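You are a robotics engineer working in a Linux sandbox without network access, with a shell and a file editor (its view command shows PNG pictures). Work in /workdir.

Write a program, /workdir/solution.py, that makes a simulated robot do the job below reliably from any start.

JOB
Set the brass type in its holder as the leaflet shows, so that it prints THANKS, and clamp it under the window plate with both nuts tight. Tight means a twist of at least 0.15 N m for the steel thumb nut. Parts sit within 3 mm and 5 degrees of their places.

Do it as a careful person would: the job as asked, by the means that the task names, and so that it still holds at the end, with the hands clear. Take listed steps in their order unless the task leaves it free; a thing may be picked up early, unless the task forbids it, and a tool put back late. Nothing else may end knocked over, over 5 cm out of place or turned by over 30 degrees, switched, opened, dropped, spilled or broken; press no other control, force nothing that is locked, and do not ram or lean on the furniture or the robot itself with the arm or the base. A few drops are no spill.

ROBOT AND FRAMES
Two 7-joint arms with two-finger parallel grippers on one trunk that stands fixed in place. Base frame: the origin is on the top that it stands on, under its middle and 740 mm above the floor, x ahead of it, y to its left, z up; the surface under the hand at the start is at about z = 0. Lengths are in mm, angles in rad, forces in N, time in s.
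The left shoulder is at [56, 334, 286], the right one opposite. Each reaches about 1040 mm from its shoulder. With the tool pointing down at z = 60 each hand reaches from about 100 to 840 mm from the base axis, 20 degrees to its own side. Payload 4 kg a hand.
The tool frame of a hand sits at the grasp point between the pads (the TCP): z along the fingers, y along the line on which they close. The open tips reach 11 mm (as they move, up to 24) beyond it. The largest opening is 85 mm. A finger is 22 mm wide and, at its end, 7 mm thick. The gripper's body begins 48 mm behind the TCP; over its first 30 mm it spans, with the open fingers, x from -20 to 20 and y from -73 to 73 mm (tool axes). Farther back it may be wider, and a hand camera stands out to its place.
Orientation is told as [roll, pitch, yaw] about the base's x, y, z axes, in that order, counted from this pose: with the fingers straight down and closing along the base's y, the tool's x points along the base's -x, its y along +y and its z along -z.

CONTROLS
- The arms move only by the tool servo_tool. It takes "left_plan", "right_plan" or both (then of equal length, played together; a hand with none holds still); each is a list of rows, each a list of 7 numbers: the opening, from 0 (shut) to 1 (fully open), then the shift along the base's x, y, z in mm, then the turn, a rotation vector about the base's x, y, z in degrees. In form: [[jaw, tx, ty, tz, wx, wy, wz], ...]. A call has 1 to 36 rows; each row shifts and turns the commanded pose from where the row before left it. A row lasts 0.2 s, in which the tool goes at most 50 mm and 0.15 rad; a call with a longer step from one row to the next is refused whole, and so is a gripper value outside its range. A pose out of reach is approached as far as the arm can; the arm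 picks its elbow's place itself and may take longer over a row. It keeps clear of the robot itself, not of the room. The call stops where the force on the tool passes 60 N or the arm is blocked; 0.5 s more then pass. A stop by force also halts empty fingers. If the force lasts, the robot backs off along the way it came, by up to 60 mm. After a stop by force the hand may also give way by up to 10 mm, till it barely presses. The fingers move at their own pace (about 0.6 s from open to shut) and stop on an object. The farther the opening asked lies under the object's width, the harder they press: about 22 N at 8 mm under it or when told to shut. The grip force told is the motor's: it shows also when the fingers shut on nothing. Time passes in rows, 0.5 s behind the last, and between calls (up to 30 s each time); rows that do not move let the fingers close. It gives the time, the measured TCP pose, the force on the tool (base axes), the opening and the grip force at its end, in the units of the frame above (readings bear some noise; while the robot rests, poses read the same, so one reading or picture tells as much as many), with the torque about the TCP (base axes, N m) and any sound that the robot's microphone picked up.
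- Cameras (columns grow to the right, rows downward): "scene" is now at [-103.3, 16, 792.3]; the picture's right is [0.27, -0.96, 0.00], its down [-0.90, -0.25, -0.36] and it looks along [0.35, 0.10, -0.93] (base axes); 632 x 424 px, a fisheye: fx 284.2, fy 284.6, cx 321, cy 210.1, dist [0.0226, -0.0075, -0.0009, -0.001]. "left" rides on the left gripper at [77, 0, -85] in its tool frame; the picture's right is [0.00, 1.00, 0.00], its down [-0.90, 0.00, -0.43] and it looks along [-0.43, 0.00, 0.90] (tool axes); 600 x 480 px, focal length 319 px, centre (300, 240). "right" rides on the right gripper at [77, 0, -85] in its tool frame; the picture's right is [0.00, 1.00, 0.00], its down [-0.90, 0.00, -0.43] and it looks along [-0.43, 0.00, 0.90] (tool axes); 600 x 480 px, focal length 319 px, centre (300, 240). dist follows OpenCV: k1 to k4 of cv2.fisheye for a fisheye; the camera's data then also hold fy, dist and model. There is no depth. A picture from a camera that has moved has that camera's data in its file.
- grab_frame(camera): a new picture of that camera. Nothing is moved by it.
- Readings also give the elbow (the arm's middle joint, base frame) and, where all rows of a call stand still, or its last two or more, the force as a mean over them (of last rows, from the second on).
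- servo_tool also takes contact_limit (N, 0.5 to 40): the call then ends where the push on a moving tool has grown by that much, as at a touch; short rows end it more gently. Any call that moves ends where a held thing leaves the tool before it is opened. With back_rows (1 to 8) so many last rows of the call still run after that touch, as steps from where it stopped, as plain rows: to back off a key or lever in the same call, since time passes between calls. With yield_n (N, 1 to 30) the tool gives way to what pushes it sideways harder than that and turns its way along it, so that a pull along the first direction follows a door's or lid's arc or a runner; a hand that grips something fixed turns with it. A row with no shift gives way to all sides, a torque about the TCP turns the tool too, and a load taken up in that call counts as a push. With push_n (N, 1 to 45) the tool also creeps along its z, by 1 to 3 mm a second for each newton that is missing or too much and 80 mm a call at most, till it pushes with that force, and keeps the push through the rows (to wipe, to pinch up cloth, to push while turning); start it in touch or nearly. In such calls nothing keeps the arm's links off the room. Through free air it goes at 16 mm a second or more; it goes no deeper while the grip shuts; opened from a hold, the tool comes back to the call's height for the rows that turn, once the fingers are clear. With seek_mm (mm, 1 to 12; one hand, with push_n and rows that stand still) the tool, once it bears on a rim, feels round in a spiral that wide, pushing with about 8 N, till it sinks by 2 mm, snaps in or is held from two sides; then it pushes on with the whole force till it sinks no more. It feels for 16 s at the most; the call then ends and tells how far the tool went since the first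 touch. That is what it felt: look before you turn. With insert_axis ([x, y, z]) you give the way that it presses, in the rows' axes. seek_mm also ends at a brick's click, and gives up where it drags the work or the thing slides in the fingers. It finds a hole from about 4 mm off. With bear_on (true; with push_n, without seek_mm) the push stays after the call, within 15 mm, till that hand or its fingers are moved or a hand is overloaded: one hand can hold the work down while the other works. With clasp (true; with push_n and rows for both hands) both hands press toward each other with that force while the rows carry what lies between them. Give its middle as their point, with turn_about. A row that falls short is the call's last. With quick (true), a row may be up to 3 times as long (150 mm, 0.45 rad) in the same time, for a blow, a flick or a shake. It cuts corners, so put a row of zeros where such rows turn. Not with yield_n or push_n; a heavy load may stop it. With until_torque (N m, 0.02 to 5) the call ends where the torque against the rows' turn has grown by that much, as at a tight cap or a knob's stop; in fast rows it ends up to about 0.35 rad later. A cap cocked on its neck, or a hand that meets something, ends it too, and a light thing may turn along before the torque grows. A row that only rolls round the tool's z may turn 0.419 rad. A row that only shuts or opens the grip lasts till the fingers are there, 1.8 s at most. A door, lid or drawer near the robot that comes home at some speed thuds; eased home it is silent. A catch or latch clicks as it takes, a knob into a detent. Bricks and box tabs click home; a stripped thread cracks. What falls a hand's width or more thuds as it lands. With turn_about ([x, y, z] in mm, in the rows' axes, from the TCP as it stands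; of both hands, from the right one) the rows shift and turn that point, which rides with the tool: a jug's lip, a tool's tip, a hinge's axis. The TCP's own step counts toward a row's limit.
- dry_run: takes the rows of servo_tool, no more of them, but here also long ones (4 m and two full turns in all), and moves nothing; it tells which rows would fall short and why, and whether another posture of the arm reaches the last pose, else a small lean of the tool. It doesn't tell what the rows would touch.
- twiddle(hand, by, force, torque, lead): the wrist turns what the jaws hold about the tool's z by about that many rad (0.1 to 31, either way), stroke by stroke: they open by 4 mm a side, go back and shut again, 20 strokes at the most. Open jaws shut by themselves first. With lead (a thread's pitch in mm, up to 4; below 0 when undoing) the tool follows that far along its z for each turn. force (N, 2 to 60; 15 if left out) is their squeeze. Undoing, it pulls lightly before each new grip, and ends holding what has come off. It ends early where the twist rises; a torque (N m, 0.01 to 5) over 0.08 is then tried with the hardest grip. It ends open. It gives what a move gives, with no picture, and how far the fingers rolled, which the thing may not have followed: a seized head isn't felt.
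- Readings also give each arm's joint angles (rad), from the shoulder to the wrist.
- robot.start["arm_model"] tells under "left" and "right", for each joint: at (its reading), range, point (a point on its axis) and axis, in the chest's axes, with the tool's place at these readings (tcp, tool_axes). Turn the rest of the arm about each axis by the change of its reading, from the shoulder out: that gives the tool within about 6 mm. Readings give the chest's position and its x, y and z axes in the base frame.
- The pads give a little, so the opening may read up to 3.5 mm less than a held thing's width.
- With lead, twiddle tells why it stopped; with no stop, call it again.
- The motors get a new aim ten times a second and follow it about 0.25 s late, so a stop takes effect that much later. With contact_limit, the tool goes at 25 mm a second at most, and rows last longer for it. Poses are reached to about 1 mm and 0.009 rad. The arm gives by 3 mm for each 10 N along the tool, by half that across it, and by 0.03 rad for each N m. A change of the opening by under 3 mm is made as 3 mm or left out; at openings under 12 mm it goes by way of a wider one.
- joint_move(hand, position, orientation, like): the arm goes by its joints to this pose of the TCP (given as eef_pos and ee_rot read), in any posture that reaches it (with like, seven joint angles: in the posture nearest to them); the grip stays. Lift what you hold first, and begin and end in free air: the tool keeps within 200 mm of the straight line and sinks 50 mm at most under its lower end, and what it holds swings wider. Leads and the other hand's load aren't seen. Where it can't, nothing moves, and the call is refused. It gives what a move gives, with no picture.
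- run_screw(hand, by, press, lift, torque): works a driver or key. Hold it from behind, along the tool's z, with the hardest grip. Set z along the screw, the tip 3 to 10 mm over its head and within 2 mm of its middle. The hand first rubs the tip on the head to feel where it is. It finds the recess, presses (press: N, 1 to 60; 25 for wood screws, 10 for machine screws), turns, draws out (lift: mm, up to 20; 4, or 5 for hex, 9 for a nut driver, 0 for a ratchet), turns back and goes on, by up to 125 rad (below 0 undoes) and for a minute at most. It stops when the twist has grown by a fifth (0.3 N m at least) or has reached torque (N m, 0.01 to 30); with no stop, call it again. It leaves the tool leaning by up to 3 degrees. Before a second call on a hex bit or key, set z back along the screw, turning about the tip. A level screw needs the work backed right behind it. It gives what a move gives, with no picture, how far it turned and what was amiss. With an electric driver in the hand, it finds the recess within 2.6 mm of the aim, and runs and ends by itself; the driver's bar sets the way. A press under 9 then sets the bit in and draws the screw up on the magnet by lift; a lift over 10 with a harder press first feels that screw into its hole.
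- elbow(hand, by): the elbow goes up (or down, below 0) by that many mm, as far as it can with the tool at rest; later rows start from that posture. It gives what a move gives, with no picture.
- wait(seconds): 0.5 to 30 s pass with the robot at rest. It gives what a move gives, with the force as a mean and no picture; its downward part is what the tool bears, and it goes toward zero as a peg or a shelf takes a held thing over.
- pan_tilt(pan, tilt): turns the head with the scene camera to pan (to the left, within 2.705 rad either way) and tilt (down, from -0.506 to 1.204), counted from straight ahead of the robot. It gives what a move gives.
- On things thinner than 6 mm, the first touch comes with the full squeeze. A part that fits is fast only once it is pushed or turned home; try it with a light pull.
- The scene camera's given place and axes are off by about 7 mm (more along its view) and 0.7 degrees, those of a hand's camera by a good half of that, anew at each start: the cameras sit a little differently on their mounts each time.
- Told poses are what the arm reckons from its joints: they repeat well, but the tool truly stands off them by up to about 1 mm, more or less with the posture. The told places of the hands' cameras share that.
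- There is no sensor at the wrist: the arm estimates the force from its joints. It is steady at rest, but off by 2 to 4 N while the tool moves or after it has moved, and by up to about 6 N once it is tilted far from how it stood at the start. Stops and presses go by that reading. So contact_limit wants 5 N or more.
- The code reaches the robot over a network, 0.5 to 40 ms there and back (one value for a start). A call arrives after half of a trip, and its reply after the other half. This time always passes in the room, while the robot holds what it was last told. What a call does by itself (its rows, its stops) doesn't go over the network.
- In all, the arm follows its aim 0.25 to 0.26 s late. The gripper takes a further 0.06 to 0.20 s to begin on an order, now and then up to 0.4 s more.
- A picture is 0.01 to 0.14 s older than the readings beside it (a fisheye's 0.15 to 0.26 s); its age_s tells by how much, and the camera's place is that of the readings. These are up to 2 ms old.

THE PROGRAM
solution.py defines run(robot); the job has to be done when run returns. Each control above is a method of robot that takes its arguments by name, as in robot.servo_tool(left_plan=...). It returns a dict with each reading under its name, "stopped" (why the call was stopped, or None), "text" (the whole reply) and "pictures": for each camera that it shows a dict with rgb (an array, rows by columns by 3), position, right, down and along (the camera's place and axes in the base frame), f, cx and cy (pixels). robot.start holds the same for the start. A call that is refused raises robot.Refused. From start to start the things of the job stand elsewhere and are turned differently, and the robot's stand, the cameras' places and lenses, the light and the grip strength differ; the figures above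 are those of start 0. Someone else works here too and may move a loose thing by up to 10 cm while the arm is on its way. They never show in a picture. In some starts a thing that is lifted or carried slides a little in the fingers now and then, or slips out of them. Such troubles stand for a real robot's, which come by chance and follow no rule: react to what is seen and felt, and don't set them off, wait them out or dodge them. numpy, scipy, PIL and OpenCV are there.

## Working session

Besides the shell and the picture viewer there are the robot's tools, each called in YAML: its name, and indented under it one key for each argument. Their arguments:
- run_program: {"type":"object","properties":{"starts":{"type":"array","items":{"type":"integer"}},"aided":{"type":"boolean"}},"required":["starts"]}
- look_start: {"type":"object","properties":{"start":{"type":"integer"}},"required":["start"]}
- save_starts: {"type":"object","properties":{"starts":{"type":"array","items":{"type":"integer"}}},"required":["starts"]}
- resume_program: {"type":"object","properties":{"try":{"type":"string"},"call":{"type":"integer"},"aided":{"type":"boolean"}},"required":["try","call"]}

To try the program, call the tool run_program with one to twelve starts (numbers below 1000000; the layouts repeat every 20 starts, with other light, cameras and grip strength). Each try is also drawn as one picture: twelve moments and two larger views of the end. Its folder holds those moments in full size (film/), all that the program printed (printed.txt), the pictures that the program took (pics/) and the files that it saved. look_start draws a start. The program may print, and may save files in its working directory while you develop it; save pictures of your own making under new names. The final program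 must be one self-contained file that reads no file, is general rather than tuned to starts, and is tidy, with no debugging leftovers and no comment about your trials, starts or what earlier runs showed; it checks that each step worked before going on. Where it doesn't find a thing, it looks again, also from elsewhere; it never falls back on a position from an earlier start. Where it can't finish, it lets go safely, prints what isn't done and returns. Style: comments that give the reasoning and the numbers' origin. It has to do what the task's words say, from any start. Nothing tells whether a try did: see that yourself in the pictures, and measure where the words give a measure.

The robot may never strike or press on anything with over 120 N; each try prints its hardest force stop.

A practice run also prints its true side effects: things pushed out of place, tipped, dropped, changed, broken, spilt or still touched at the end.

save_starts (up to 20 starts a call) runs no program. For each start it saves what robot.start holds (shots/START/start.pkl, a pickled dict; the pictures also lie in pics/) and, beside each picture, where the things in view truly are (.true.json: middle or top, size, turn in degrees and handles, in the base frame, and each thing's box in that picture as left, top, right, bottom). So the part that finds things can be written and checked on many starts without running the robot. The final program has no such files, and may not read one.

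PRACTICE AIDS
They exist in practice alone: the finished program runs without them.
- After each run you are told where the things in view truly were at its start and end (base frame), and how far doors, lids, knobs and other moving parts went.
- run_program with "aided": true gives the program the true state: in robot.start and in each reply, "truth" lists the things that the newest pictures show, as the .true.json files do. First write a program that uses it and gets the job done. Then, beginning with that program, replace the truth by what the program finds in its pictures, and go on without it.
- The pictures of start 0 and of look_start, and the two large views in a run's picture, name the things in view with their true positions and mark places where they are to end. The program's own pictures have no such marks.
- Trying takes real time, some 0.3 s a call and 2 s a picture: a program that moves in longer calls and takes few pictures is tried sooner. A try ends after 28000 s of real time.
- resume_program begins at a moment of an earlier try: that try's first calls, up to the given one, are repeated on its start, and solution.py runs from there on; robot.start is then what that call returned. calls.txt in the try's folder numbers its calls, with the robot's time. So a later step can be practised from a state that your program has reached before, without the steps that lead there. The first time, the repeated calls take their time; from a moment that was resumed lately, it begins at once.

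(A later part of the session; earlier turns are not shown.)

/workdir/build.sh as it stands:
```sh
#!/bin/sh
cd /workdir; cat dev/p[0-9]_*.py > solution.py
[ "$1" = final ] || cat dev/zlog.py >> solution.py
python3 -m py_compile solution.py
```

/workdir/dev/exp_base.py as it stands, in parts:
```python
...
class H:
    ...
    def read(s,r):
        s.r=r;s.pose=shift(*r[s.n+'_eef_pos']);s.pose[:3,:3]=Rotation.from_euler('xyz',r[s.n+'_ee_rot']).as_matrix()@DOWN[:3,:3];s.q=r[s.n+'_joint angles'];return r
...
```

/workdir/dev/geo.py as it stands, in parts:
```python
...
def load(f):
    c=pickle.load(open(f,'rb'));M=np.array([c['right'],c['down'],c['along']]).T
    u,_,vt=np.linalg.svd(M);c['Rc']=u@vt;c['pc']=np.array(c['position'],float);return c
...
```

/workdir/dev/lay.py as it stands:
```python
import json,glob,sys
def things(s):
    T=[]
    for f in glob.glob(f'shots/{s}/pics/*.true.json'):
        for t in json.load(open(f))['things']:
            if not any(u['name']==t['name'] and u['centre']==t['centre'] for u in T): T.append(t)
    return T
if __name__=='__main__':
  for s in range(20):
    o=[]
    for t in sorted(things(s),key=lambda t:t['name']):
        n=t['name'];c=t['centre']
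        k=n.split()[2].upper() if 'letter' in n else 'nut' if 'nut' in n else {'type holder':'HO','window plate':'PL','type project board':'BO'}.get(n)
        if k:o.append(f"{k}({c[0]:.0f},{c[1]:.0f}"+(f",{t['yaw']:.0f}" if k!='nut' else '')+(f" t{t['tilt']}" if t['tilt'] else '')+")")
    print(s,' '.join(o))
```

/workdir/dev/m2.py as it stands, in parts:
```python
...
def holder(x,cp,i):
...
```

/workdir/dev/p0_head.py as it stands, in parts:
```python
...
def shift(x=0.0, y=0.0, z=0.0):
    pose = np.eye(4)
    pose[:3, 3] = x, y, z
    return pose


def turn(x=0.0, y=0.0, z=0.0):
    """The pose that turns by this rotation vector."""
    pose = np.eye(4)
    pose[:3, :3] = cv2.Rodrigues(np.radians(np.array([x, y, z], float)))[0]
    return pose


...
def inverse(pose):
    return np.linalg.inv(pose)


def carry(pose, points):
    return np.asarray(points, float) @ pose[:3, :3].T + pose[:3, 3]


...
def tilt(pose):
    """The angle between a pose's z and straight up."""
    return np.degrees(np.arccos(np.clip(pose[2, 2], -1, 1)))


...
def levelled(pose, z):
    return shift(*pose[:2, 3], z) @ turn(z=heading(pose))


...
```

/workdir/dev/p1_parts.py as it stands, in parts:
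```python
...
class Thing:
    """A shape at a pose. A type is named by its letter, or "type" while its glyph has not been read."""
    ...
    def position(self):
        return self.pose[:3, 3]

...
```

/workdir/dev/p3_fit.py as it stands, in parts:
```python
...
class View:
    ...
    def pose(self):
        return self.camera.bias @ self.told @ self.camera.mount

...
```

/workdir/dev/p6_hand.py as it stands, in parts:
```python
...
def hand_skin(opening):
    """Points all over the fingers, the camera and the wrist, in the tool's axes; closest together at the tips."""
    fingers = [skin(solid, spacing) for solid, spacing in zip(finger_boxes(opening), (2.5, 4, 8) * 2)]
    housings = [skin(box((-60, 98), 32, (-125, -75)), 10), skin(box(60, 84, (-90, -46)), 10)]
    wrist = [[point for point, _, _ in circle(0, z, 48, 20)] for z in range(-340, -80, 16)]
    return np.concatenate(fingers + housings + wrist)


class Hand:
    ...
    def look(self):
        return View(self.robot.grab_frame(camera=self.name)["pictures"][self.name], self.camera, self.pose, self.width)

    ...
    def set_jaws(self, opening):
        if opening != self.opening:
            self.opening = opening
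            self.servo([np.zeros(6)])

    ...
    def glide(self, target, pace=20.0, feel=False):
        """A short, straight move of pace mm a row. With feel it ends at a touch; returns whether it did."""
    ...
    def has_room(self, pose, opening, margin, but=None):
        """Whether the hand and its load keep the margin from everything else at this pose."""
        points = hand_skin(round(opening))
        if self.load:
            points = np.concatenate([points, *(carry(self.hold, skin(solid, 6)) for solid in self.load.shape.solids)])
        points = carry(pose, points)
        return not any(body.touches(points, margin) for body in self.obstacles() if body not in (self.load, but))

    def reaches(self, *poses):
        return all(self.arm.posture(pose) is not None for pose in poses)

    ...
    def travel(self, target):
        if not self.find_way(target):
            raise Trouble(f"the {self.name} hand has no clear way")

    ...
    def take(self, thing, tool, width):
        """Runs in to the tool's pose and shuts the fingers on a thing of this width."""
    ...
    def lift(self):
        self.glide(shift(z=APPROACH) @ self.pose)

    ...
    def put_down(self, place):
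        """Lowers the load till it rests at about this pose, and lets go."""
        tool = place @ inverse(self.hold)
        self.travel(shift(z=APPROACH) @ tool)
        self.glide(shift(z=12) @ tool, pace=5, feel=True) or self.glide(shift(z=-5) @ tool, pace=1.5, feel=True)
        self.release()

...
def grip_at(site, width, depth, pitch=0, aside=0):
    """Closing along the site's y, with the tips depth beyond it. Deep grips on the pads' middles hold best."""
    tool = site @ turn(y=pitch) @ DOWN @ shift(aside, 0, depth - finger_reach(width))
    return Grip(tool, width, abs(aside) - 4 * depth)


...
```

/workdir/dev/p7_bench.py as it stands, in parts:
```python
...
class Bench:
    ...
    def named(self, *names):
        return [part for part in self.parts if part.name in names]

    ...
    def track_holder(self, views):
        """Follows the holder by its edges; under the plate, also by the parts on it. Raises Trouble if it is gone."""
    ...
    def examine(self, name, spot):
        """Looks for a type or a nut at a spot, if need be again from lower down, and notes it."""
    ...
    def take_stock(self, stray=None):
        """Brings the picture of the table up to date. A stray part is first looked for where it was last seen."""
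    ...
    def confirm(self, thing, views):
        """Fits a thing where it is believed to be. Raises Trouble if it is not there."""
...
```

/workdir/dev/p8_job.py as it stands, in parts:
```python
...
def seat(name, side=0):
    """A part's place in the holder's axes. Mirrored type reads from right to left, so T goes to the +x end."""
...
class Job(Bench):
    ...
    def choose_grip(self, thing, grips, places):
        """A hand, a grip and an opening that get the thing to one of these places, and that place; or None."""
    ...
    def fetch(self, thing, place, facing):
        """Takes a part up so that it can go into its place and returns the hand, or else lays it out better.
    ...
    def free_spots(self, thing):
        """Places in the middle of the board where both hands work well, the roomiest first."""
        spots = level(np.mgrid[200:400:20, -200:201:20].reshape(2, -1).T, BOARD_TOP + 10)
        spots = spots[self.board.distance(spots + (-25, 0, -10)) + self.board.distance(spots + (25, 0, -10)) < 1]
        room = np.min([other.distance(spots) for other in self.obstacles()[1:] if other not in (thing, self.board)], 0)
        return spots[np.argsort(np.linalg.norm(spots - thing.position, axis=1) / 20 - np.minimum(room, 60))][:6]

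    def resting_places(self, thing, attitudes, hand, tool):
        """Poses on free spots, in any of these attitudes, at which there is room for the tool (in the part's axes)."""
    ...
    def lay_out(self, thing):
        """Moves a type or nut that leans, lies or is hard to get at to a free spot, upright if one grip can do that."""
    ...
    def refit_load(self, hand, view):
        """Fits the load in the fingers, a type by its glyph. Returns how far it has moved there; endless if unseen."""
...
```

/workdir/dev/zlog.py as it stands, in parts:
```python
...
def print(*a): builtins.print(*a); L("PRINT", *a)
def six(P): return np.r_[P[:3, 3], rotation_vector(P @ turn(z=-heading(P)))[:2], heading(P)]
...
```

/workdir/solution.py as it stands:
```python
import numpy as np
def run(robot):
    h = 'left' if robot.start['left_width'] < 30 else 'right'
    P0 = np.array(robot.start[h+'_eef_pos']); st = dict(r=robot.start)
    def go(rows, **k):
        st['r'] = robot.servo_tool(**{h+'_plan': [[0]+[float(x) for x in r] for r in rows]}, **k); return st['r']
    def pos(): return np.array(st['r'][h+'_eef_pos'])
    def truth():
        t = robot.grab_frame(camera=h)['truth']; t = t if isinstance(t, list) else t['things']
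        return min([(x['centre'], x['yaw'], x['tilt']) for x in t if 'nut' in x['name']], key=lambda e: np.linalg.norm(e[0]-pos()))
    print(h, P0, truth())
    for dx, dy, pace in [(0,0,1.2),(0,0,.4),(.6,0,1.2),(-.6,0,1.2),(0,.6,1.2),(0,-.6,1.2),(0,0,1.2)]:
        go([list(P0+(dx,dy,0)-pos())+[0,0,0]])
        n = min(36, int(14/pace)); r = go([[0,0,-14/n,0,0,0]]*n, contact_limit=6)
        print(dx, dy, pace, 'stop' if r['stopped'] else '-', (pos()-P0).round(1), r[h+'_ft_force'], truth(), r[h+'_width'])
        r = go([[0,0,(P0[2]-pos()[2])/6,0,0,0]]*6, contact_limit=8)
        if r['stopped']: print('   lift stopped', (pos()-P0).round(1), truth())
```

View /workdir/w/a.png

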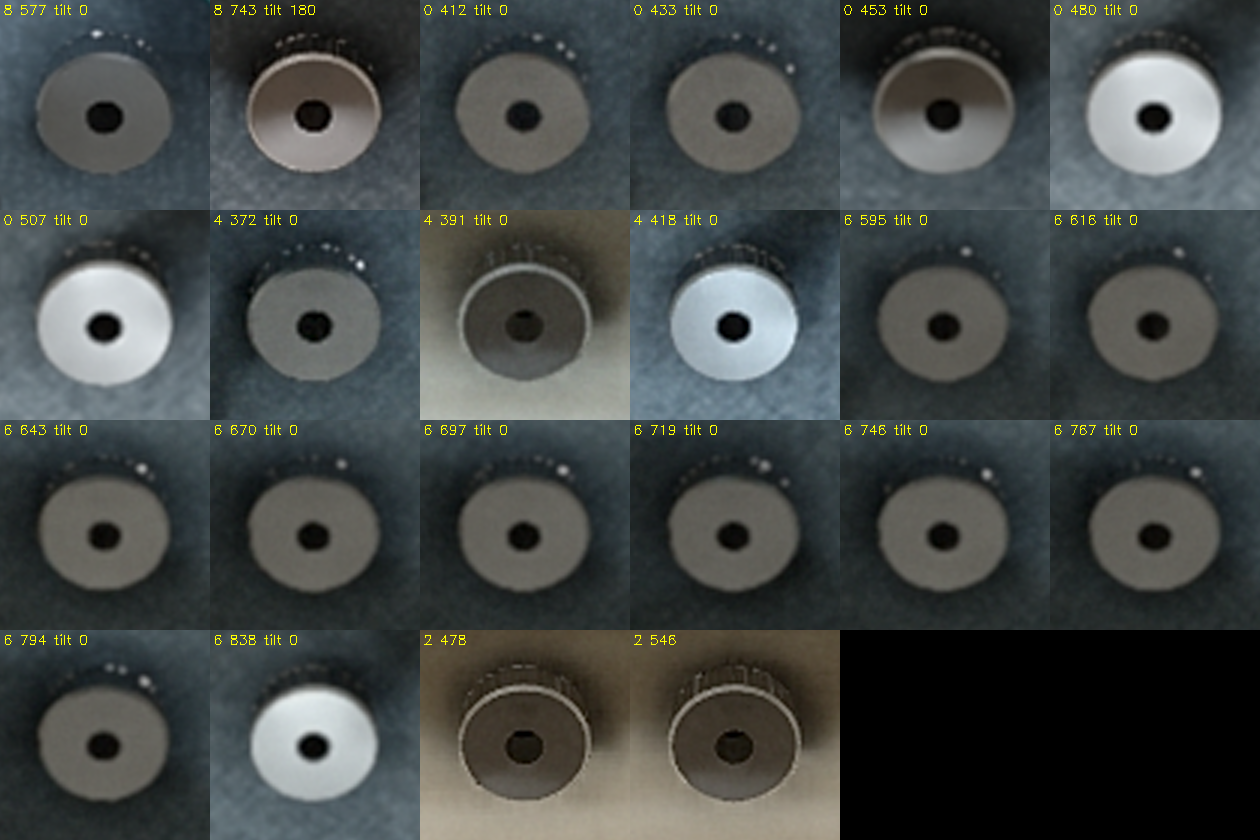

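```bash
cd /workdir; grep PRINT runs/017_start6/log.txt | cut -c1-150; cat > dev/x_flip.py <<'E'

def _truth(hand):
    hand.look(); return min([(x['centre'], x['yaw'], x['tilt']) for x in _S['truth'] if 'nut' in x['name']], key=lambda e: np.linalg.norm(e[0]-hand.pose[:3,3]))
def probe(job, nut, side, trials):
    top = shift(z=STUD_HEIGHT - PLATE_THICKNESS - 3.5) @ seat("nut", side)
    hand = job.fetch(nut, top, -side)
    if not hand: nut = job.parts[-1]; hand = job.fetch(nut, top, -side)
    hand.travel(job.holder.pose @ shift(z=22) @ top @ inverse(hand.hold))
    job.refit_load(hand, hand.look())
    for x, y, lean, yaw, pace in trials:
        tool = lambda z: job.holder.pose @ shift(x, y, z) @ top @ turn(z=yaw) @ turn(y=lean) @ inverse(hand.hold)
        hand.glide(tool(7), pace=4, feel=True); v = hand.look(); job.refit_load(hand, v); job.track_holder([v])
        hand.glide(tool(5.5), pace=2, feel=True)
        t = hand.glide(tool(-7), pace=pace, feel=True); z = nut.position[2]; tr = _truth(hand)
        up = hand.glide(tool(7), pace=2, feel=True)
        print((x, y, lean, yaw, pace), 'touch' if t else '-', f'{z:.1f}', tr, 'STUCK' if up else '')
        if up: hand.glide(tool(7), pace=2, feel=True)
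    place = next(job.resting_places(nut, RESTS[:1], hand, inverse(hand.hold)))
    hand.put_down(place); return hand
def flip(job, hand, nut):
    base = levelled(nut.pose, 13.0)
    for spin in range(0, 360, 30):
        for yaw in (0,):
            P = base @ turn(z=spin)
            for a in (7, -7):
                g1 = grip_at(np.eye(4), 22, 1.2, -60, a); Q = shift(z=6) @ P @ turn(y=90); g2 = grip_at(turn(y=-90), 22, 1.2, -30, -a); E = P @ turn(y=180)
                tools = [P @ g1.tool, Q @ g1.tool, Q @ g2.tool, E @ g2.tool]
                ok = [hand.has_room(t, 28, 0.3, but=nut) and hand.reaches(t) for t in tools]
                if all(ok): break
            if all(ok): break
        if all(ok): break
    else: print('no flip'); return
    nut.pose = P
    hand.set_jaws(34); hand.travel(tools[0] @ shift(z=-45)); job.confirm(nut, [hand.look()]); hand.take(nut, nut.pose @ g1.tool, 22); hand.lift()
    hand.put_down(Q); print('rim', _truth(hand)); nut.pose = Q
    hand.set_jaws(34); hand.travel(tools[2] @ shift(z=-45)); hand.take(nut, tools[2], 22); hand.lift()
    hand.put_down(E); print('flipped', _truth(hand))
def _run(robot):
    job = Job(robot); job.take_stock()
    nut = min(job.named('nut'), key=lambda n: tilt(n.pose))
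    T = [(0,0,0,0,1.2),(.8,0,0,0,1.2),(-.8,0,0,0,1.2),(0,.8,0,0,1.2),(0,-.8,0,0,1.2),(0,0,3,0,1.2),(0,0,0,15,1.2),(0,0,0,30,.4),(0,0,0,0,4)]
    hand = probe(job, nut, 1, T)
    nut = job.examine('nut', nut.position)
    flip(job, hand, nut)
    nut = job.examine('nut', nut.position)
    probe(job, nut, 1, T)
E
./build.sh; cat dev/x_flip.py >> solution.py; python3 -m py_compile solution.py
```

```text
[ 159    255   300] PRINT While trying to set the T: the T has slid in the fingers.
[ 186    294   349] PRINT While trying to set the T: the T has slid in the fingers.
[ 213    333   396] PRINT While trying to set the T: the T has slid in the fingers.
[ 240    372   442] PRINT While trying to set the T: the T has slid in the fingers.
[ 330    517   604] PRINT While trying to set the A: the A has slid in the fingers.
[ 357    570   656] PRINT While trying to set the A: the A has slid in the fingers.
[ 384    623   710] PRINT While trying to set the A: the A has slid in the fingers.
[ 451    738   841] PRINT While trying to set the K: the K has slid in the fingers.
[ 524    843   959] PRINT While trying to lay the plate on: the left hand was stopped: stopped in row 3 (left hand): the held thing left the tool; the
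[ 525    844   960] PRINT While trying to look round: the plate has slipped out of the fingers.
[ 600    996  1100] PRINT While trying to put the first nut on: the nut has slipped out of the fingers.
[ 623   1038  1149] PRINT While trying to put the first nut on: the nut has slid in the fingers.
[ 650   1095  1211] PRINT While trying to put the first nut on: the nut has slid in the fingers.
[ 677   1152  1272] PRINT While trying to put the first nut on: the nut has slid in the fingers.
[ 703   1200  1321] PRINT While trying to put the first nut on: the nut has slipped out of the fingers.
[ 726   1240  1361] PRINT While trying to put the first nut on: the nut has slid in the fingers.
[ 751   1282  1401] PRINT While trying to put the first nut on: the nut has slipped out of the fingers.
[ 774   1319  1445] PRINT While trying to put the first nut on: the nut has slid in the fingers.
[ 967   1965  2253] PRINT Done: THANKS is set and clamped.
```

run_program:
  starts: [9,5]
  aided: true

```text
start 9: the program ran to its end; ended at 488 s after 325 calls; force stops 0; side effects: none; picture: runs/019_start9/film.png
truly, at the start (base frame, mm): type holder middle [282.0, 6.0, 24.0], turned -89.0 degrees; brass letter t type middle [399.0, 114.0, 20.0], turned 153.0 degrees; brass letter h type middle [237.0, 281.0, 20.0], turned -146.0 degrees; brass letter a type middle [414.0, 292.0, 20.0], turned -85.0 degrees; brass letter n type middle [485.0, -9.0, 20.0], turned -55.0 degrees; brass letter k type middle [343.0, -70.0, 20.0], turned 10.0 degrees; brass letter s type middle [344.0, 276.0, 20.0], turned 81.0 degrees; window plate middle [394.0, -81.0, 21.0], turned -89.0 degrees; steel thumb nut middle [235.0, -130.0, 13.0], turned -24.0 degrees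; steel thumb nut middle [330.0, -168.0, 13.0], turned 95.0 degrees; stamp leaflet middle [614.0, -15.0, 133.0], turned -90.0 degrees; brass letter y type middle [423.0, 195.0, 20.0], turned -88.0 degrees; type project board middle [337.0, 7.0, 9.0], turned -89.0 degrees; brass letter l type middle [227.0, 196.0, 20.0], turned -84.0 degrees; floral paper pad middle [619.0, 520.0, 14.0], turned -97.0 degrees; script paper pad middle [624.0, 525.0, 5.0], turned -86.0 degrees
truly, at the end (base frame, mm): type holder middle [278.0, 0.0, 24.0], turned -91.0 degrees; brass letter t type middle [399.0, 114.0, 20.0], turned 153.0 degrees; brass letter h type middle [237.0, 281.0, 20.0], turned -146.0 degrees; brass letter n type middle [485.0, -9.0, 20.0], turned -55.0 degrees; brass letter k type middle [343.0, -70.0, 20.0], turned 10.0 degrees; window plate middle [394.0, -81.0, 21.0], turned -89.0 degrees; steel thumb nut middle [260.0, -180.0, 13.0], turned -37.0 degrees; steel thumb nut middle [330.0, -168.0, 13.0], turned 95.0 degrees; type project board middle [337.0, 7.0, 9.0], turned -89.0 degrees; stamp leaflet middle [614.0, -15.0, 133.0], turned -90.0 degrees; brass letter l type middle [228.0, 196.0, 20.0], turned -84.0 degrees; brass letter y type middle [423.0, 194.0, 20.0], turned -88.0 degrees
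(0, 0, 0, 0, 1.2) touch 41.3 ([284.0, -95.0, 41.0], -112.0, 0) STUCK
(0.8, 0, 0, 0, 1.2) touch 40.2 ([283.0, -95.0, 41.0], -118.0, 0) STUCK
(-0.8, 0, 0, 0, 1.2) touch 40.7 ([282.0, -95.0, 41.0], -124.0, 0) STUCK
(0, 0.8, 0, 0, 1.2) touch 41.1 ([282.0, -97.0, 41.0], -125.0, 0) 
(0, -0.8, 0, 0, 1.2) touch 41.4 ([280.0, -99.0, 41.0], -125.0, 0) 
(0, 0, 3, 0, 1.2) touch 41.9 ([279.0, -103.0, 41.0], -125.0, 0) 
(0, 0, 0, 15, 1.2) touch 44.3 ([279.0, -103.0, 43.0], -111.0, 0) 
(0, 0, 0, 30, 0.4) touch 42.3 ([279.0, -103.0, 41.0], -96.0, 0) 
(0, 0, 0, 0, 4) touch 42.1 ([279.0, -103.0, 41.0], -126.0, 0) STUCK
no flip
(0, 0, 0, 0, 1.2) touch 41.2 ([279.0, -102.0, 41.0], 54.0, 0) STUCK
(0.8, 0, 0, 0, 1.2) touch 41.2 ([280.0, -103.0, 41.0], 54.0, 0) STUCK
(-0.8, 0, 0, 0, 1.2) touch 41.1 ([279.0, -102.0, 41.0], 54.0, 0) STUCK
(0, 0.8, 0, 0, 1.2) touch 41.0 ([279.0, -102.0, 41.0], 54.0, 0) STUCK
(0, -0.8, 0, 0, 1.2) touch 40.9 ([279.0, -102.0, 41.0], 54.0, 0) STUCK
(0, 0, 3, 0, 1.2) touch 41.0 ([279.0, -101.0, 41.0], 53.0, 0) STUCK
(0, 0, 0, 15, 1.2) touch 41.1 ([279.0, -101.0, 41.0], 68.0, 0) 
(0, 0, 0, 30, 0.4) touch 41.1 ([278.0, -101.0, 41.0], 83.0, 0) STUCK
(0, 0, 0, 0, 4) touch 40.7 ([277.0, -101.0, 41.0], 53.0, 0) STUCK

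start 5: the program ran to its end; ended at 489 s after 342 calls; force stops 0; side effects: type nut1 is still touched; picture: runs/019_start5/film.png
truly, at the start (base frame, mm): type holder middle [234.0, -65.0, 24.0], turned -90.0 degrees; brass letter t type middle [436.0, -45.0, 20.0], turned 103.0 degrees; brass letter a type middle [384.0, 161.0, 20.0], turned 87.0 degrees; brass letter n type middle [374.0, 79.0, 20.0], turned -51.0 degrees; brass letter k type middle [416.0, -189.0, 20.0], turned -46.0 degrees; brass letter s type middle [288.0, 212.0, 20.0], turned -83.0 degrees; window plate middle [344.0, -155.0, 21.0], turned -90.0 degrees; steel thumb nut middle [64.0, -162.0, 5.0], turned 30.0 degrees; steel thumb nut middle [427.0, -117.0, 13.0], turned -65.0 degrees; stamp leaflet middle [570.0, -55.0, 133.0], turned -90.0 degrees; brass letter y type middle [379.0, 120.0, 20.0], turned -89.0 degrees; type project board middle [289.0, -65.0, 9.0], turned -90.0 degrees; brass letter l type middle [184.0, 126.0, 20.0], turned -86.0 degrees
truly, at the end (base frame, mm): type holder middle [231.0, -59.0, 24.0], turned -92.0 degrees; brass letter k type middle [416.0, -189.0, 20.0], turned -46.0 degrees; brass letter s type middle [288.0, 212.0, 20.0], turned -83.0 degrees; window plate middle [344.0, -155.0, 21.0], turned -90.0 degrees; steel thumb nut middle [64.0, -162.0, 5.0], turned 30.0 degrees; steel thumb nut middle [228.0, -160.0, 41.0], turned 16.0 degrees; type project board middle [289.0, -65.0, 9.0], turned -90.0 degrees; brass letter l type middle [184.0, 126.0, 20.0], turned -86.0 degrees; stamp leaflet middle [570.0, -55.0, 133.0], turned -90.0 degrees
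(0, 0, 0, 0, 1.2) touch 41.1 ([234.0, -166.0, 41.0], -160.0, 0) STUCK
(0.8, 0, 0, 0, 1.2) touch 40.8 ([234.0, -166.0, 41.0], -160.0, 0) 
(-0.8, 0, 0, 0, 1.2) touch 40.9 ([233.0, -166.0, 41.0], -160.0, 0) STUCK
(0, 0.8, 0, 0, 1.2) touch 40.8 ([233.0, -165.0, 41.0], -161.0, 0) STUCK
(0, -0.8, 0, 0, 1.2) touch 40.6 ([233.0, -165.0, 41.0], -161.0, 0) STUCK
(0, 0, 3, 0, 1.2) touch 40.6 ([232.0, -165.0, 41.0], -161.0, 0) STUCK
(0, 0, 0, 15, 1.2) touch 40.8 ([231.0, -164.0, 41.0], -151.0, 0) STUCK
(0, 0, 0, 30, 0.4) touch 40.5 ([231.0, -164.0, 41.0], -135.0, 0) STUCK
(0, 0, 0, 0, 4) touch 40.6 ([230.0, -163.0, 41.0], -165.0, 0) STUCK
no flip
(0, 0, 0, 0, 1.2) touch 41.3 ([230.0, -163.0, 41.0], 16.0, 0) STUCK
(0.8, 0, 0, 0, 1.2) touch 41.2 ([230.0, -163.0, 41.0], 16.0, 0) STUCK
(-0.8, 0, 0, 0, 1.2) touch 40.7 ([230.0, -163.0, 41.0], 16.0, 0) STUCK
(0, 0.8, 0, 0, 1.2) touch 40.6 ([230.0, -162.0, 41.0], 16.0, 0) STUCK
(0, -0.8, 0, 0, 1.2) touch 40.4 ([230.0, -162.0, 41.0], 17.0, 0) STUCK
(0, 0, 3, 0, 1.2) touch 40.4 ([229.0, -162.0, 41.0], 16.0, 0) STUCK
(0, 0, 0, 15, 1.2) touch 40.1 ([230.0, -162.0, 41.0], 32.0, 0) STUCK
(0, 0, 0, 30, 0.4) touch 40.1 ([229.0, -160.0, 41.0], 46.0, 0) 
(0, 0, 0, 0, 4) touch 40.0 ([228.0, -160.0, 41.0], 16.0, 0) STUCK
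       ~~~~^^^^^^^^^^^
  File "solution.py", line 1697, in _run
    probe(job, nut, 1, T)
    ~~~~~^^^^^^^^^^^^^^^^
  File "solution.py", line 1670, in probe
    hand.put_down(place); return hand
    ~~~~~~~~~~~~~^^^^^^^
  File "solution.py", line 1581, in g
    try: r = f(self, *a, **k)
             ~^^^^^^^^^^^^^^^
  File "solution.py", line 950, in put_down
    self.travel(shift(z=APPROACH) @ tool)
    ~~~~~~~~~~~^^^^^^^^^^^^^^^^^^^^^^^^^^
  File "solution.py", line 871, in travel
    raise Trouble(f"the {self.name} hand has no clear way")
<run_path>.Trouble: the left hand has no clear way
```

```bash
cd /workdir; python3 - <<'E'
s=open('dev/x_flip.py').read()
a=s.index('def flip');b=s.index('def _run')
s=s[:a]+'''def flip(job, hand, nut):
    base = levelled(nut.pose, 13.0)
    def find(P, Q):
        for d, pitch, a, z in itertools.product((1.2, .5), range(-180, 180, 15), (7, -7), (0, 180)):
            g = grip_at(turn(z=z), 22, d, pitch, a).tool
            if all(tilt(X @ g @ DOWN) < 62 and hand.has_room(X @ g, 28, 0.3, but=nut) and hand.reaches(X @ g) for X in (P, Q)): return g
    for spin in range(0, 360, 30):
        P = base @ turn(z=spin); Q = shift(z=6) @ P @ turn(y=90); E = P @ turn(y=180)
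        g1 = find(P, Q); g2 = find(Q, E) if g1 is not None else None
        if g2 is not None: break
    else: print('no flip'); return
    nut.pose = P
    hand.set_jaws(34); hand.travel(P @ g1 @ shift(z=-45)); job.confirm(nut, [hand.look()]); hand.take(nut, nut.pose @ g1, 22); hand.lift()
    hand.put_down(Q); print('rim', _truth(hand)); nut.pose = Q
    hand.set_jaws(34); hand.travel(Q @ g2 @ shift(z=-45)); hand.take(nut, Q @ g2, 22); hand.lift()
    hand.put_down(E); print('flipped', _truth(hand))
def _run(robot):
    job = Job(robot); job.take_stock()
    nut = min(job.named('nut'), key=lambda n: tilt(n.pose) - n.position[2])
    job.lay_out(nut); nut = job.parts[-1]
    flip(job, job.hands[0], nut)
    nut = job.examine('nut', nut.position)
    probe(job, nut, 1, [(0,0,0,0,1.2),(.4,0,0,0,1.2),(0,0,0,15,1.2),(0,0,0,0,4)])
'''
open('dev/x_flip.py','w').write(s)
E
./build.sh; cat dev/x_flip.py >> solution.py; python3 -m py_compile solution.py
```

```text
(no output)
```

run_program:
  starts: [9,5]
  aided: true

```text
start 9: the program ran to its end; ended at 366 s after 225 calls; force stops 0; side effects: type nut0 is still touched; picture: runs/020_start9/film.png
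truly, at the start (base frame, mm): type holder middle [282.0, 6.0, 24.0], turned -89.0 degrees; brass letter t type middle [399.0, 114.0, 20.0], turned 153.0 degrees; brass letter h type middle [237.0, 281.0, 20.0], turned -146.0 degrees; brass letter a type middle [414.0, 292.0, 20.0], turned -85.0 degrees; brass letter n type middle [485.0, -9.0, 20.0], turned -55.0 degrees; brass letter k type middle [343.0, -70.0, 20.0], turned 10.0 degrees; brass letter s type middle [344.0, 276.0, 20.0], turned 81.0 degrees; window plate middle [394.0, -81.0, 21.0], turned -89.0 degrees; steel thumb nut middle [235.0, -130.0, 13.0], turned -24.0 degrees; steel thumb nut middle [330.0, -168.0, 13.0], turned 95.0 degrees; stamp leaflet middle [614.0, -15.0, 133.0], turned -90.0 degrees; brass letter y type middle [423.0, 195.0, 20.0], turned -88.0 degrees; type project board middle [337.0, 7.0, 9.0], turned -89.0 degrees; brass letter l type middle [227.0, 196.0, 20.0], turned -84.0 degrees; floral paper pad middle [619.0, 520.0, 14.0], turned -97.0 degrees; script paper pad middle [624.0, 525.0, 5.0], turned -86.0 degrees
truly, at the end (base frame, mm): type holder middle [281.0, 6.0, 24.0], turned -89.0 degrees; brass letter t type middle [399.0, 114.0, 20.0], turned 153.0 degrees; brass letter h type middle [237.0, 281.0, 20.0], turned -146.0 degrees; brass letter a type middle [414.0, 292.0, 20.0], turned -85.0 degrees; brass letter n type middle [485.0, -9.0, 20.0], turned -55.0 degrees; brass letter k type middle [343.0, -70.0, 20.0], turned 10.0 degrees; brass letter s type middle [344.0, 276.0, 20.0], turned 81.0 degrees; window plate middle [394.0, -81.0, 21.0], turned -89.0 degrees; steel thumb nut middle [282.0, -94.0, 46.0], turned -18.0 degrees; steel thumb nut middle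 [330.0, -168.0, 13.0], turned 95.0 degrees; type project board middle [337.0, 7.0, 9.0], turned -89.0 degrees; brass letter l type middle [227.0, 196.0, 20.0], turned -84.0 degrees; brass letter y type middle [423.0, 195.0, 20.0], turned -88.0 degrees; stamp leaflet middle [614.0, -15.0, 133.0], turned -90.0 degrees
no flip
(0, 0, 0, 0, 1.2) touch 41.2 ([284.0, -95.0, 41.0], -19.0, 0) STUCK
(0.4, 0, 0, 0, 1.2) touch 41.1 ([285.0, -95.0, 41.0], -18.0, 0) STUCK
(0, 0, 0, 15, 1.2) touch 41.3 ([283.0, -95.0, 41.0], -2.0, 0) STUCK
(0, 0, 0, 0, 4) touch 40.9 ([283.0, -95.0, 41.0], -17.0, 0) STUCK
2),(0,0,0,15,1.2),(0,0,0,0,4)])
    ~~~~~^^^^^^^^^^^^^^^^^^^^^^^^^^^^^^^^^^^^^^^^^^^^^^^^^^^^^^^^^^^^^^^^^^^^^^^^
  File "solution.py", line 1668, in probe
    if up: hand.glide(tool(7), pace=2, feel=True)
           ~~~~~~~~~~^^^^^^^^^^^^^^^^^^^^^^^^^^^^
  File "solution.py", line 1591, in glide
    r = _glide(self, target, pace, feel); L("glide", _s(target), "miss", offset(target, self.pose), "TOUCH" if r else "", f"w{self.width}"); return r
  File "solution.py", line 817, in glide
    raise Trouble(f"the {self.name} hand has fallen short")
<run_path>.Trouble: the left hand has fallen short

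start 5: the program ran to its end; ended at 368 s after 240 calls; force stops 0; side effects: type nut1 is still touched; picture: runs/020_start5/film.png
truly, at the start (base frame, mm): type holder middle [234.0, -65.0, 24.0], turned -90.0 degrees; brass letter t type middle [436.0, -45.0, 20.0], turned 103.0 degrees; brass letter a type middle [384.0, 161.0, 20.0], turned 87.0 degrees; brass letter n type middle [374.0, 79.0, 20.0], turned -51.0 degrees; brass letter k type middle [416.0, -189.0, 20.0], turned -46.0 degrees; brass letter s type middle [288.0, 212.0, 20.0], turned -83.0 degrees; window plate middle [344.0, -155.0, 21.0], turned -90.0 degrees; steel thumb nut middle [64.0, -162.0, 5.0], turned 30.0 degrees; steel thumb nut middle [427.0, -117.0, 13.0], turned -65.0 degrees; stamp leaflet middle [570.0, -55.0, 133.0], turned -90.0 degrees; brass letter y type middle [379.0, 120.0, 20.0], turned -89.0 degrees; type project board middle [289.0, -65.0, 9.0], turned -90.0 degrees; brass letter l type middle [184.0, 126.0, 20.0], turned -86.0 degrees
truly, at the end (base frame, mm): type holder middle [234.0, -66.0, 24.0], turned -90.0 degrees; brass letter t type middle [436.0, -45.0, 20.0], turned 103.0 degrees; brass letter a type middle [384.0, 161.0, 20.0], turned 87.0 degrees; brass letter n type middle [374.0, 79.0, 20.0], turned -51.0 degrees; brass letter k type middle [416.0, -189.0, 20.0], turned -45.0 degrees; brass letter s type middle [288.0, 212.0, 20.0], turned -83.0 degrees; window plate middle [344.0, -155.0, 21.0], turned -90.0 degrees; steel thumb nut middle [64.0, -162.0, 5.0], turned 30.0 degrees; steel thumb nut middle [234.0, -167.0, 41.0], turned 20.0 degrees; type project board middle [289.0, -65.0, 9.0], turned -90.0 degrees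; brass letter l type middle [184.0, 126.0, 20.0], turned -86.0 degrees; brass letter y type middle [379.0, 120.0, 20.0], turned -89.0 degrees; stamp leaflet middle [570.0, -55.0, 133.0], turned -90.0 degrees
no flip
(0, 0, 0, 0, 1.2) touch 41.2 ([234.0, -166.0, 41.0], 24.0, 0) STUCK
,0,0,0,1.2),(0,0,0,15,1.2),(0,0,0,0,4)])
    ~~~~~^^^^^^^^^^^^^^^^^^^^^^^^^^^^^^^^^^^^^^^^^^^^^^^^^^^^^^^^^^^^^^^^^^^^^^^^
  File "solution.py", line 1665, in probe
    t = hand.glide(tool(-7), pace=pace, feel=True); z = nut.position[2]; tr = _truth(hand)
  File "solution.py", line 1591, in glide
    r = _glide(self, target, pace, feel); L("glide", _s(target), "miss", offset(target, self.pose), "TOUCH" if r else "", f"w{self.width}"); return r
  File "solution.py", line 817, in glide
    raise Trouble(f"the {self.name} hand has fallen short")
<run_path>.Trouble: the left hand has fallen short
```

```bash
cd /workdir; cat > dev/fake.py <<'E'
exec(open('/workdir/dev/lib.py').read())
class Fake:
    class Refused(Exception): pass
    def __init__(s,n): s.start=pickle.load(open(f'/workdir/shots/{n}/start.pkl','rb'))
    def dry_run(s,**k): return dict(text='')
def fake_job(n=9):
    j=Job(Fake(n));j.board=Thing('board',shift(337,7,8)@turn(z=-89));j.holder=Thing('holder',shift(282,6,25)@turn(z=-89));j.plate=Thing('plate',shift(394,-81,23)@turn(z=-89));return j
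E
cat > w/n2.py <<'E'
exec(open('/workdir/dev/fake.py').read())
j=fake_job();nut=Thing('nut',shift(260,-190,13));j.parts=[nut];hand=j.hands[0]
P=nut.pose;Q=shift(z=6)@P@turn(y=90);E=P@turn(y=180)
for A,B in((P,Q),(Q,E)):
  for d,pitch,a,z in itertools.product((1.2,), range(-180,180,15),(7,-7),(0,180)):
    g=grip_at(turn(z=z),22,d,pitch,a).tool
    if all(tilt(X@g@DOWN)<62 for X in(A,B)):
        print(pitch,a,z,[(round(tilt(X@g@DOWN)),round(carry(X@g,hand_skin(28))[:,2].min()-8,1),round(carry(X@g,hand_skin(22))[:,2].min()-8,1),hand.reaches(X@g)) for X in(A,B)])
  print()
E
python3 w/n2.py
```

```text
-60 7 0 [(60, np.float64(-36.8), np.float64(-36.8), True), (30, np.float64(8.3), np.float64(8.0), True)]
-60 -7 0 [(60, np.float64(-24.7), np.float64(-24.7), True), (30, np.float64(1.3), np.float64(1.0), True)]
-45 7 0 [(45, np.float64(-8.3), np.float64(-8.6), True), (45, np.float64(7.6), np.float64(7.3), True)]
-45 -7 0 [(45, np.float64(1.6), np.float64(1.3), True), (45, np.float64(-2.3), np.float64(-2.6), True)]
-30 7 0 [(30, np.float64(-4.7), np.float64(-5.0), True), (60, np.float64(7.1), np.float64(6.9), True)]
-30 -7 0 [(30, np.float64(2.3), np.float64(2.0), True), (60, np.float64(-5.0), np.float64(-5.2), True)]
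30 7 180 [(30, np.float64(2.3), np.float64(2.0), True), (60, np.float64(-30.8), np.float64(-30.8), True)]
30 -7 180 [(30, np.float64(-4.7), np.float64(-5.0), True), (60, np.float64(-18.7), np.float64(-18.7), True)]
45 7 180 [(45, np.float64(1.6), np.float64(1.3), True), (45, np.float64(-2.3), np.float64(-2.6), True)]
45 -7 180 [(45, np.float64(-8.3), np.float64(-8.6), True), (45, np.float64(7.6), np.float64(7.3), True)]
60 7 180 [(60, np.float64(1.1), np.float64(0.9), True), (30, np.float64(1.3), np.float64(1.0), True)]
60 -7 180 [(60, np.float64(-11.0), np.float64(-11.2), True), (30, np.float64(8.3), np.float64(8.0), True)]

-150 7 0 [(60, np.float64(-30.8), np.float64(-30.8), True), (30, np.float64(2.3), np.float64(2.0), True)]
-150 -7 0 [(60, np.float64(-18.7), np.float64(-18.7), True), (30, np.float64(-4.7), np.float64(-5.0), True)]
-135 7 0 [(45, np.float64(-2.3), np.float64(-2.6), True), (45, np.float64(1.6), np.float64(1.3), True)]
-135 -7 0 [(45, np.float64(7.6), np.float64(7.3), True), (45, np.float64(-8.3), np.float64(-8.6), True)]
-120 7 0 [(30, np.float64(1.3), np.float64(1.0), True), (60, np.float64(1.1), np.float64(0.9), True)]
-120 -7 0 [(30, np.float64(8.3), np.float64(8.0), True), (60, np.float64(-11.0), np.float64(-11.2), True)]
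120 7 180 [(30, np.float64(8.3), np.float64(8.0), True), (60, np.float64(-36.8), np.float64(-36.8), True)]
120 -7 180 [(30, np.float64(1.3), np.float64(1.0), True), (60, np.float64(-24.7), np.float64(-24.7), True)]
135 7 180 [(45, np.float64(7.6), np.float64(7.3), True), (45, np.float64(-8.3), np.float64(-8.6), True)]
135 -7 180 [(45, np.float64(-2.3), np.float64(-2.6), True), (45, np.float64(1.6), np.float64(1.3), True)]
150 7 180 [(60, np.float64(7.1), np.float64(6.9), True), (30, np.float64(-4.7), np.float64(-5.0), True)]
150 -7 180 [(60, np.float64(-5.0), np.float64(-5.2), True), (30, np.float64(2.3), np.float64(2.0), True)]
```

```bash
cd /workdir; grep -E "END|examine|put_down" runs/020_start9/log.txt | tail -22 | cut -c1-150; grep -n "def flip" -A16 solution.py
```

```text
[ 142    247   202]   > examine nut [ 330. -170.   13.]
[ 153    259   214]   < examine nut[ 329.62 -168.     13.      0.      0.     -0.  ]
[ 162    278   229]  > put_down [ 220. -160.   13.    0.    0.   90.]
[ 167    291   244]   > examine nut [ 220.26 -159.99   16.  ]
[ 176    300   253]   < examine nut[ 219.77 -159.98   13.      0.      0.     -0.  ]
[ 176    300   256] > examine nut [ 219.77 -159.98   13.  ]
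[ 185    314   269] < examine nut[ 219.87 -159.79   13.      0.      0.     -0.  ]
[ 225    366   354] END board[336.94   7.51   8.     0.     0.    91.56] 
[ 225    366   354] END leaflet[516.42   7.51   0.     0.   -62.     0.  ] 
[ 225    366   354] END blocks[394.6  -80.85  23.     0.     0.    91.55] 
[ 225    366   354] END holder[281.33   6.67  25.66  -0.17   0.05 -88.95] [ 0.  0. -0.  0. -0. -0.]
[ 225    366   354] END plate[394.6  -80.85  22.44   0.05  -0.49 -88.45] 
[ 225    366   354] END K[343.07 -69.92  19.     0.     0.    10.37] 
[ 225    366   354] END N[483.67  -9.17  19.     0.     0.   -54.56] 
[ 225    366   354] END T[397.82 113.88  19.     0.     0.   153.32] 
[ 225    366   354] END Y[422.02 194.44  19.     0.     0.   -87.25] 
[ 225    366   354] END L[227.12 195.66  19.     0.     0.   -83.95] 
[ 225    366   354] END S[342.85 275.14  19.     0.     0.   -98.85] 
[ 225    366   354] END H[ 236.49  279.98   19.      0.      0.   -146.36] 
[ 225    366   354] END A[413.43 291.68  19.     0.     0.   -85.28] 
[ 225    366   354] END nut[ 329.62 -168.     13.      0.      0.     -0.  ] 
[ 225    366   354] END nut[282.26 -94.06  45.64  -0.08   0.29 -89.21] [100.79  -0.94  19.68  -0.25   0.1   -0.26]
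1671:def flip(job, hand, nut):
1672-    base = levelled(nut.pose, 13.0)
1673-    def find(P, Q):
1674-        for d, pitch, a, z in itertools.product((1.2, .5), range(-180, 180, 15), (7, -7), (0, 180)):
1675-            g = grip_at(turn(z=z), 22, d, pitch, a).tool
1676-            if all(tilt(X @ g @ DOWN) < 62 and hand.has_room(X @ g, 28, 0.3, but=nut) and hand.reaches(X @ g) for X in (P, Q)): return g
1677-    for spin in range(0, 360, 30):
1678-        P = base @ turn(z=spin); Q = shift(z=6) @ P @ turn(y=90); E = P @ turn(y=180)
1679-        g1 = find(P, Q); g2 = find(Q, E) if g1 is not None else None
1680-        if g2 is not None: break
1681-    else: print('no flip'); return
1682-    nut.pose = P
1683-    hand.set_jaws(34); hand.travel(P @ g1 @ shift(z=-45)); job.confirm(nut, [hand.look()]); hand.take(nut, nut.pose @ g1, 22); hand.lift()
1684-    hand.put_down(Q); print('rim', _truth(hand)); nut.pose = Q
1685-    hand.set_jaws(34); hand.travel(Q @ g2 @ shift(z=-45)); hand.take(nut, Q @ g2, 22); hand.lift()
1686-    hand.put_down(E); print('flipped', _truth(hand))
1687-def _run(robot):
```

```bash
cd /workdir; python3 - <<'E'
s=open('dev/x_flip.py').read()
a=s.index('def flip');b=s.index('def _run')
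s=s[:a]+'''def flip(job, hand, nut):
    for att in (turn(y=90), turn(y=180)):
        ok = False
        for spin in (range(0, 360, 30) if tilt(nut.pose) < 3 else [0]):
            nut.pose = nut.pose @ turn(z=30 if tilt(nut.pose) < 3 else 0)
            grips = [grip_at(turn(z=z), 22, d, pitch, a) for d, pitch, a, z in itertools.product((1.2, .5), range(-180, 180, 15), (7, -7), (0, 180))]
            grips = [g for g in grips if all(tilt(X @ g.tool @ DOWN) < 62 for X in (nut.pose, att))]
            def places(hand, tool):
                height = 13 if att[2, 2] < -.5 else 19
                for spot, yaw in itertools.product(job.free_spots(nut), (180, 90, -90, 0)):
                    place = shift(*spot[:2], height) @ turn(z=yaw) @ att
                    if hand.has_room(shift(z=.5) @ place @ tool, 34, 0.3, but=nut) and hand.reaches(place @ tool): yield place
            choice = job.choose_grip(nut, grips, places)
            if choice: break
        else: print('no flip'); return
        hand, grip, opening, place = choice
        hand.set_jaws(opening); hand.travel(nut.pose @ grip.tool @ shift(z=-45)); hand.take(nut, nut.pose @ grip.tool, 22); hand.lift()
        hand.put_down(place); nut.pose = place; print('put', six(place), _truth(hand))
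'''+s[b:].replace("job.lay_out(nut); nut = job.parts[-1]","pass")
open('dev/x_flip.py','w').write(s)
E
cat > w/n2.py <<'E'
exec(open('/workdir/dev/fake.py').read())
j=fake_job();nut=Thing('nut',shift(235,-130,13));j.parts=[nut,Thing('nut',shift(330,-168,13))];hand=j.hands[0]
s=open('/workdir/dev/x_flip.py').read();exec(s[s.index('def flip'):s.index('def _run')])
for m in 'set_jaws travel take lift put_down park'.split(): setattr(Hand,m,lambda *a:None)
_truth=lambda h:h.name
flip(j,hand,nut)
E
time python3 w/n2.py; ./build.sh; cat dev/x_flip.py >> solution.py; python3 -m py_compile solution.py
```

```text
put [ 220. -160.   19.   -0.  -90.  180.] left
put [ 220. -160.   13. -180.    0.    0.] left
real	0m4.789s
user	0m4.850s
sys	0m0.070s
```

run_program:
  starts: [9,5]
  aided: true

```text
start 9: the program ran to its end; ended at 291 s after 165 calls; force stops 0; side effects: none; picture: runs/021_start9/film.png
truly, at the start (base frame, mm): type holder middle [282.0, 6.0, 24.0], turned -89.0 degrees; brass letter t type middle [399.0, 114.0, 20.0], turned 153.0 degrees; brass letter h type middle [237.0, 281.0, 20.0], turned -146.0 degrees; brass letter a type middle [414.0, 292.0, 20.0], turned -85.0 degrees; brass letter n type middle [485.0, -9.0, 20.0], turned -55.0 degrees; brass letter k type middle [343.0, -70.0, 20.0], turned 10.0 degrees; brass letter s type middle [344.0, 276.0, 20.0], turned 81.0 degrees; window plate middle [394.0, -81.0, 21.0], turned -89.0 degrees; steel thumb nut middle [235.0, -130.0, 13.0], turned -24.0 degrees; steel thumb nut middle [330.0, -168.0, 13.0], turned 95.0 degrees; stamp leaflet middle [614.0, -15.0, 133.0], turned -90.0 degrees; brass letter y type middle [423.0, 195.0, 20.0], turned -88.0 degrees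; type project board middle [337.0, 7.0, 9.0], turned -89.0 degrees; brass letter l type middle [227.0, 196.0, 20.0], turned -84.0 degrees; floral paper pad middle [619.0, 520.0, 14.0], turned -97.0 degrees; script paper pad middle [624.0, 525.0, 5.0], turned -86.0 degrees
truly, at the end (base frame, mm): type holder middle [282.0, 6.0, 24.0], turned -89.0 degrees; brass letter t type middle [399.0, 114.0, 20.0], turned 153.0 degrees; brass letter h type middle [237.0, 281.0, 20.0], turned -146.0 degrees; brass letter a type middle [414.0, 292.0, 20.0], turned -85.0 degrees; brass letter n type middle [485.0, -9.0, 20.0], turned -55.0 degrees; brass letter k type middle [343.0, -70.0, 20.0], turned 10.0 degrees; brass letter s type middle [344.0, 276.0, 20.0], turned 81.0 degrees; window plate middle [394.0, -81.0, 21.0], turned -89.0 degrees; steel thumb nut middle [235.0, -130.0, 13.0], turned -24.0 degrees; steel thumb nut middle [330.0, -168.0, 13.0], turned 95.0 degrees; type project board middle [337.0, 7.0, 9.0], turned -89.0 degrees; stamp leaflet middle [614.0, -15.0, 133.0], turned -90.0 degrees; brass letter l type middle [227.0, 196.0, 20.0], turned -84.0 degrees; brass letter y type middle [423.0, 195.0, 20.0], turned -88.0 degrees
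  File "solution.py", line 1647, in run
    try: _run(_R(robot))
         ~~~~^^^^^^^^^^^
  File "solution.py", line 1693, in _run
    flip(job, job.hands[0], nut)
    ~~~~^^^^^^^^^^^^^^^^^^^^^^^^
  File "solution.py", line 1687, in flip
    hand.set_jaws(opening); hand.travel(nut.pose @ grip.tool @ shift(z=-45)); hand.take(nut, nut.pose @ grip.tool, 22); hand.lift()
                            ~~~~~~~~~~~^^^^^^^^^^^^^^^^^^^^^^^^^^^^^^^^^^^^^
  File "solution.py", line 871, in travel
    raise Trouble(f"the {self.name} hand has no clear way")
<run_path>.Trouble: the left hand has no clear way

start 5: the program ran to its end; ended at 284 s after 186 calls; force stops 0; side effects: type nut1 is still touched; picture: runs/021_start5/film.png
truly, at the start (base frame, mm): type holder middle [234.0, -65.0, 24.0], turned -90.0 degrees; brass letter t type middle [436.0, -45.0, 20.0], turned 103.0 degrees; brass letter a type middle [384.0, 161.0, 20.0], turned 87.0 degrees; brass letter n type middle [374.0, 79.0, 20.0], turned -51.0 degrees; brass letter k type middle [416.0, -189.0, 20.0], turned -46.0 degrees; brass letter s type middle [288.0, 212.0, 20.0], turned -83.0 degrees; window plate middle [344.0, -155.0, 21.0], turned -90.0 degrees; steel thumb nut middle [64.0, -162.0, 5.0], turned 30.0 degrees; steel thumb nut middle [427.0, -117.0, 13.0], turned -65.0 degrees; stamp leaflet middle [570.0, -55.0, 133.0], turned -90.0 degrees; brass letter y type middle [379.0, 120.0, 20.0], turned -89.0 degrees; type project board middle [289.0, -65.0, 9.0], turned -90.0 degrees; brass letter l type middle [184.0, 126.0, 20.0], turned -86.0 degrees
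truly, at the end (base frame, mm): type holder middle [234.0, -65.0, 24.0], turned -90.0 degrees; brass letter h type middle [94.0, 7.0, 12.0], turned 73.0 degrees; brass letter a type middle [384.0, 161.0, 20.0], turned 87.0 degrees; brass letter k type middle [416.0, -189.0, 20.0], turned -45.0 degrees; brass letter s type middle [288.0, 212.0, 20.0], turned -83.0 degrees; window plate middle [344.0, -155.0, 21.0], turned -90.0 degrees; steel thumb nut middle [64.0, -162.0, 5.0], turned 30.0 degrees; stamp leaflet middle [570.0, -55.0, 133.0], turned -90.0 degrees; type project board middle [289.0, -65.0, 9.0], turned -90.0 degrees; brass letter y type middle [379.0, 120.0, 20.0], turned -89.0 degrees; brass letter l type middle [184.0, 126.0, 20.0], turned -86.0 degrees
 _run
    flip(job, job.hands[0], nut)
    ~~~~^^^^^^^^^^^^^^^^^^^^^^^^
  File "solution.py", line 1688, in flip
    hand.put_down(place); nut.pose = place; print('put', six(place), _truth(hand))
    ~~~~~~~~~~~~~^^^^^^^
  File "solution.py", line 1581, in g
    try: r = f(self, *a, **k)
             ~^^^^^^^^^^^^^^^
  File "solution.py", line 950, in put_down
    self.travel(shift(z=APPROACH) @ tool)
    ~~~~~~~~~~~^^^^^^^^^^^^^^^^^^^^^^^^^^
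  File "solution.py", line 871, in travel
    raise Trouble(f"the {self.name} hand has no clear way")
<run_path>.Trouble: the left hand has no clear way
```

```bash
cd /workdir; for r in 9 5; do grep -v "fit \|END" runs/021_start$r/log.txt | grep -v "^ " | tail -12 | cut -c1-220; tail -4 runs/021_start$r/calls.txt | cut -c1-250; done
```

```text
[ 153    270   230] > choose_grip nut[ 235.17 -130.32   13.      0.      0.   -120.  ] <24> .
[ 153    270   231] > choose_grip nut[ 235.17 -130.32   13.      0.      0.    -90.  ] <24> .
[ 153    270   231] > choose_grip nut[ 235.17 -130.32   13.      0.      0.    -60.  ] <24> .
[ 153    270   231] > choose_grip nut[ 235.17 -130.32   13.      0.      0.    -30.  ] <24> .
[ 153    270   232] > choose_grip nut[ 235.17 -130.32   13.      0.      0.      0.  ] <24> .
[ 155    270   236] < choose_grip (left,grip[-17.17   0.    18.    -0.   -60.   180.  ]w22,34,[ 220. -160.   19.   -0.  -90.  180.])
[ 158    280   239] REFUSED joint_move it found no way there; nothing moved
[ 161    283   241] REFUSED joint_move it found no way there; nothing moved
[ 165    291   247] REFUSED joint_move it found no way there; nothing moved
[ 165    291   247] Traceback (most recent call last):
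<run_path>.Trouble: the left hand has no clear way

159 283.4 s joint_move
160 286.6 s joint_move
161 288.8 s joint_move
162 290.6 s joint_move
[ 175    264   235] < choose_grip (left,grip[-17.17   0.    18.    -0.   -60.   180.  ]w22,34,[320.  20.  19.  -0. -90. 180.])
[ 177    277   240] > take nut[ 427.04 -116.99   13.      0.      0.      0.  ] [ 409.87 -116.99   31.      0.    -60.   -180.  ] 22
[ 178    278   241]  glide [ 388.22 -116.99   43.5     0.    -60.   -180.  ] miss [ 0.33  0.15  0.42 -0.15 -0.41 -0.25]  w33.5
[ 179    280   242]  glide [ 409.87 -116.99   31.      0.    -60.   -180.  ] miss [ 0.5   0.45 -0.09 -0.02 -0.01  0.01]  w33.5
[ 181    282   246] glide [ 410.05 -117.54   76.57    0.1   -60.1  -179.91] miss [ 0.3  -0.8  -0.28 -0.   -0.11 -0.  ]  w22.2
[ 181    282   246] > put_down [320.  20.  19.  -0. -90. 180.]
[ 182    282   246]  REFUSED joint_move it found no way there; nothing moved
[ 184    283   248]  REFUSED joint_move it found no way there; nothing moved
[ 186    284   250]  REFUSED joint_move it found no way there; nothing moved
[ 186    284   250] Traceback (most recent call last):
<run_path>.Trouble: the left hand has no clear way

170 280.6 s servo_tool
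171 281.7 s servo_tool
172 282.9 s joint_move
173 284.1 s joint_move
```

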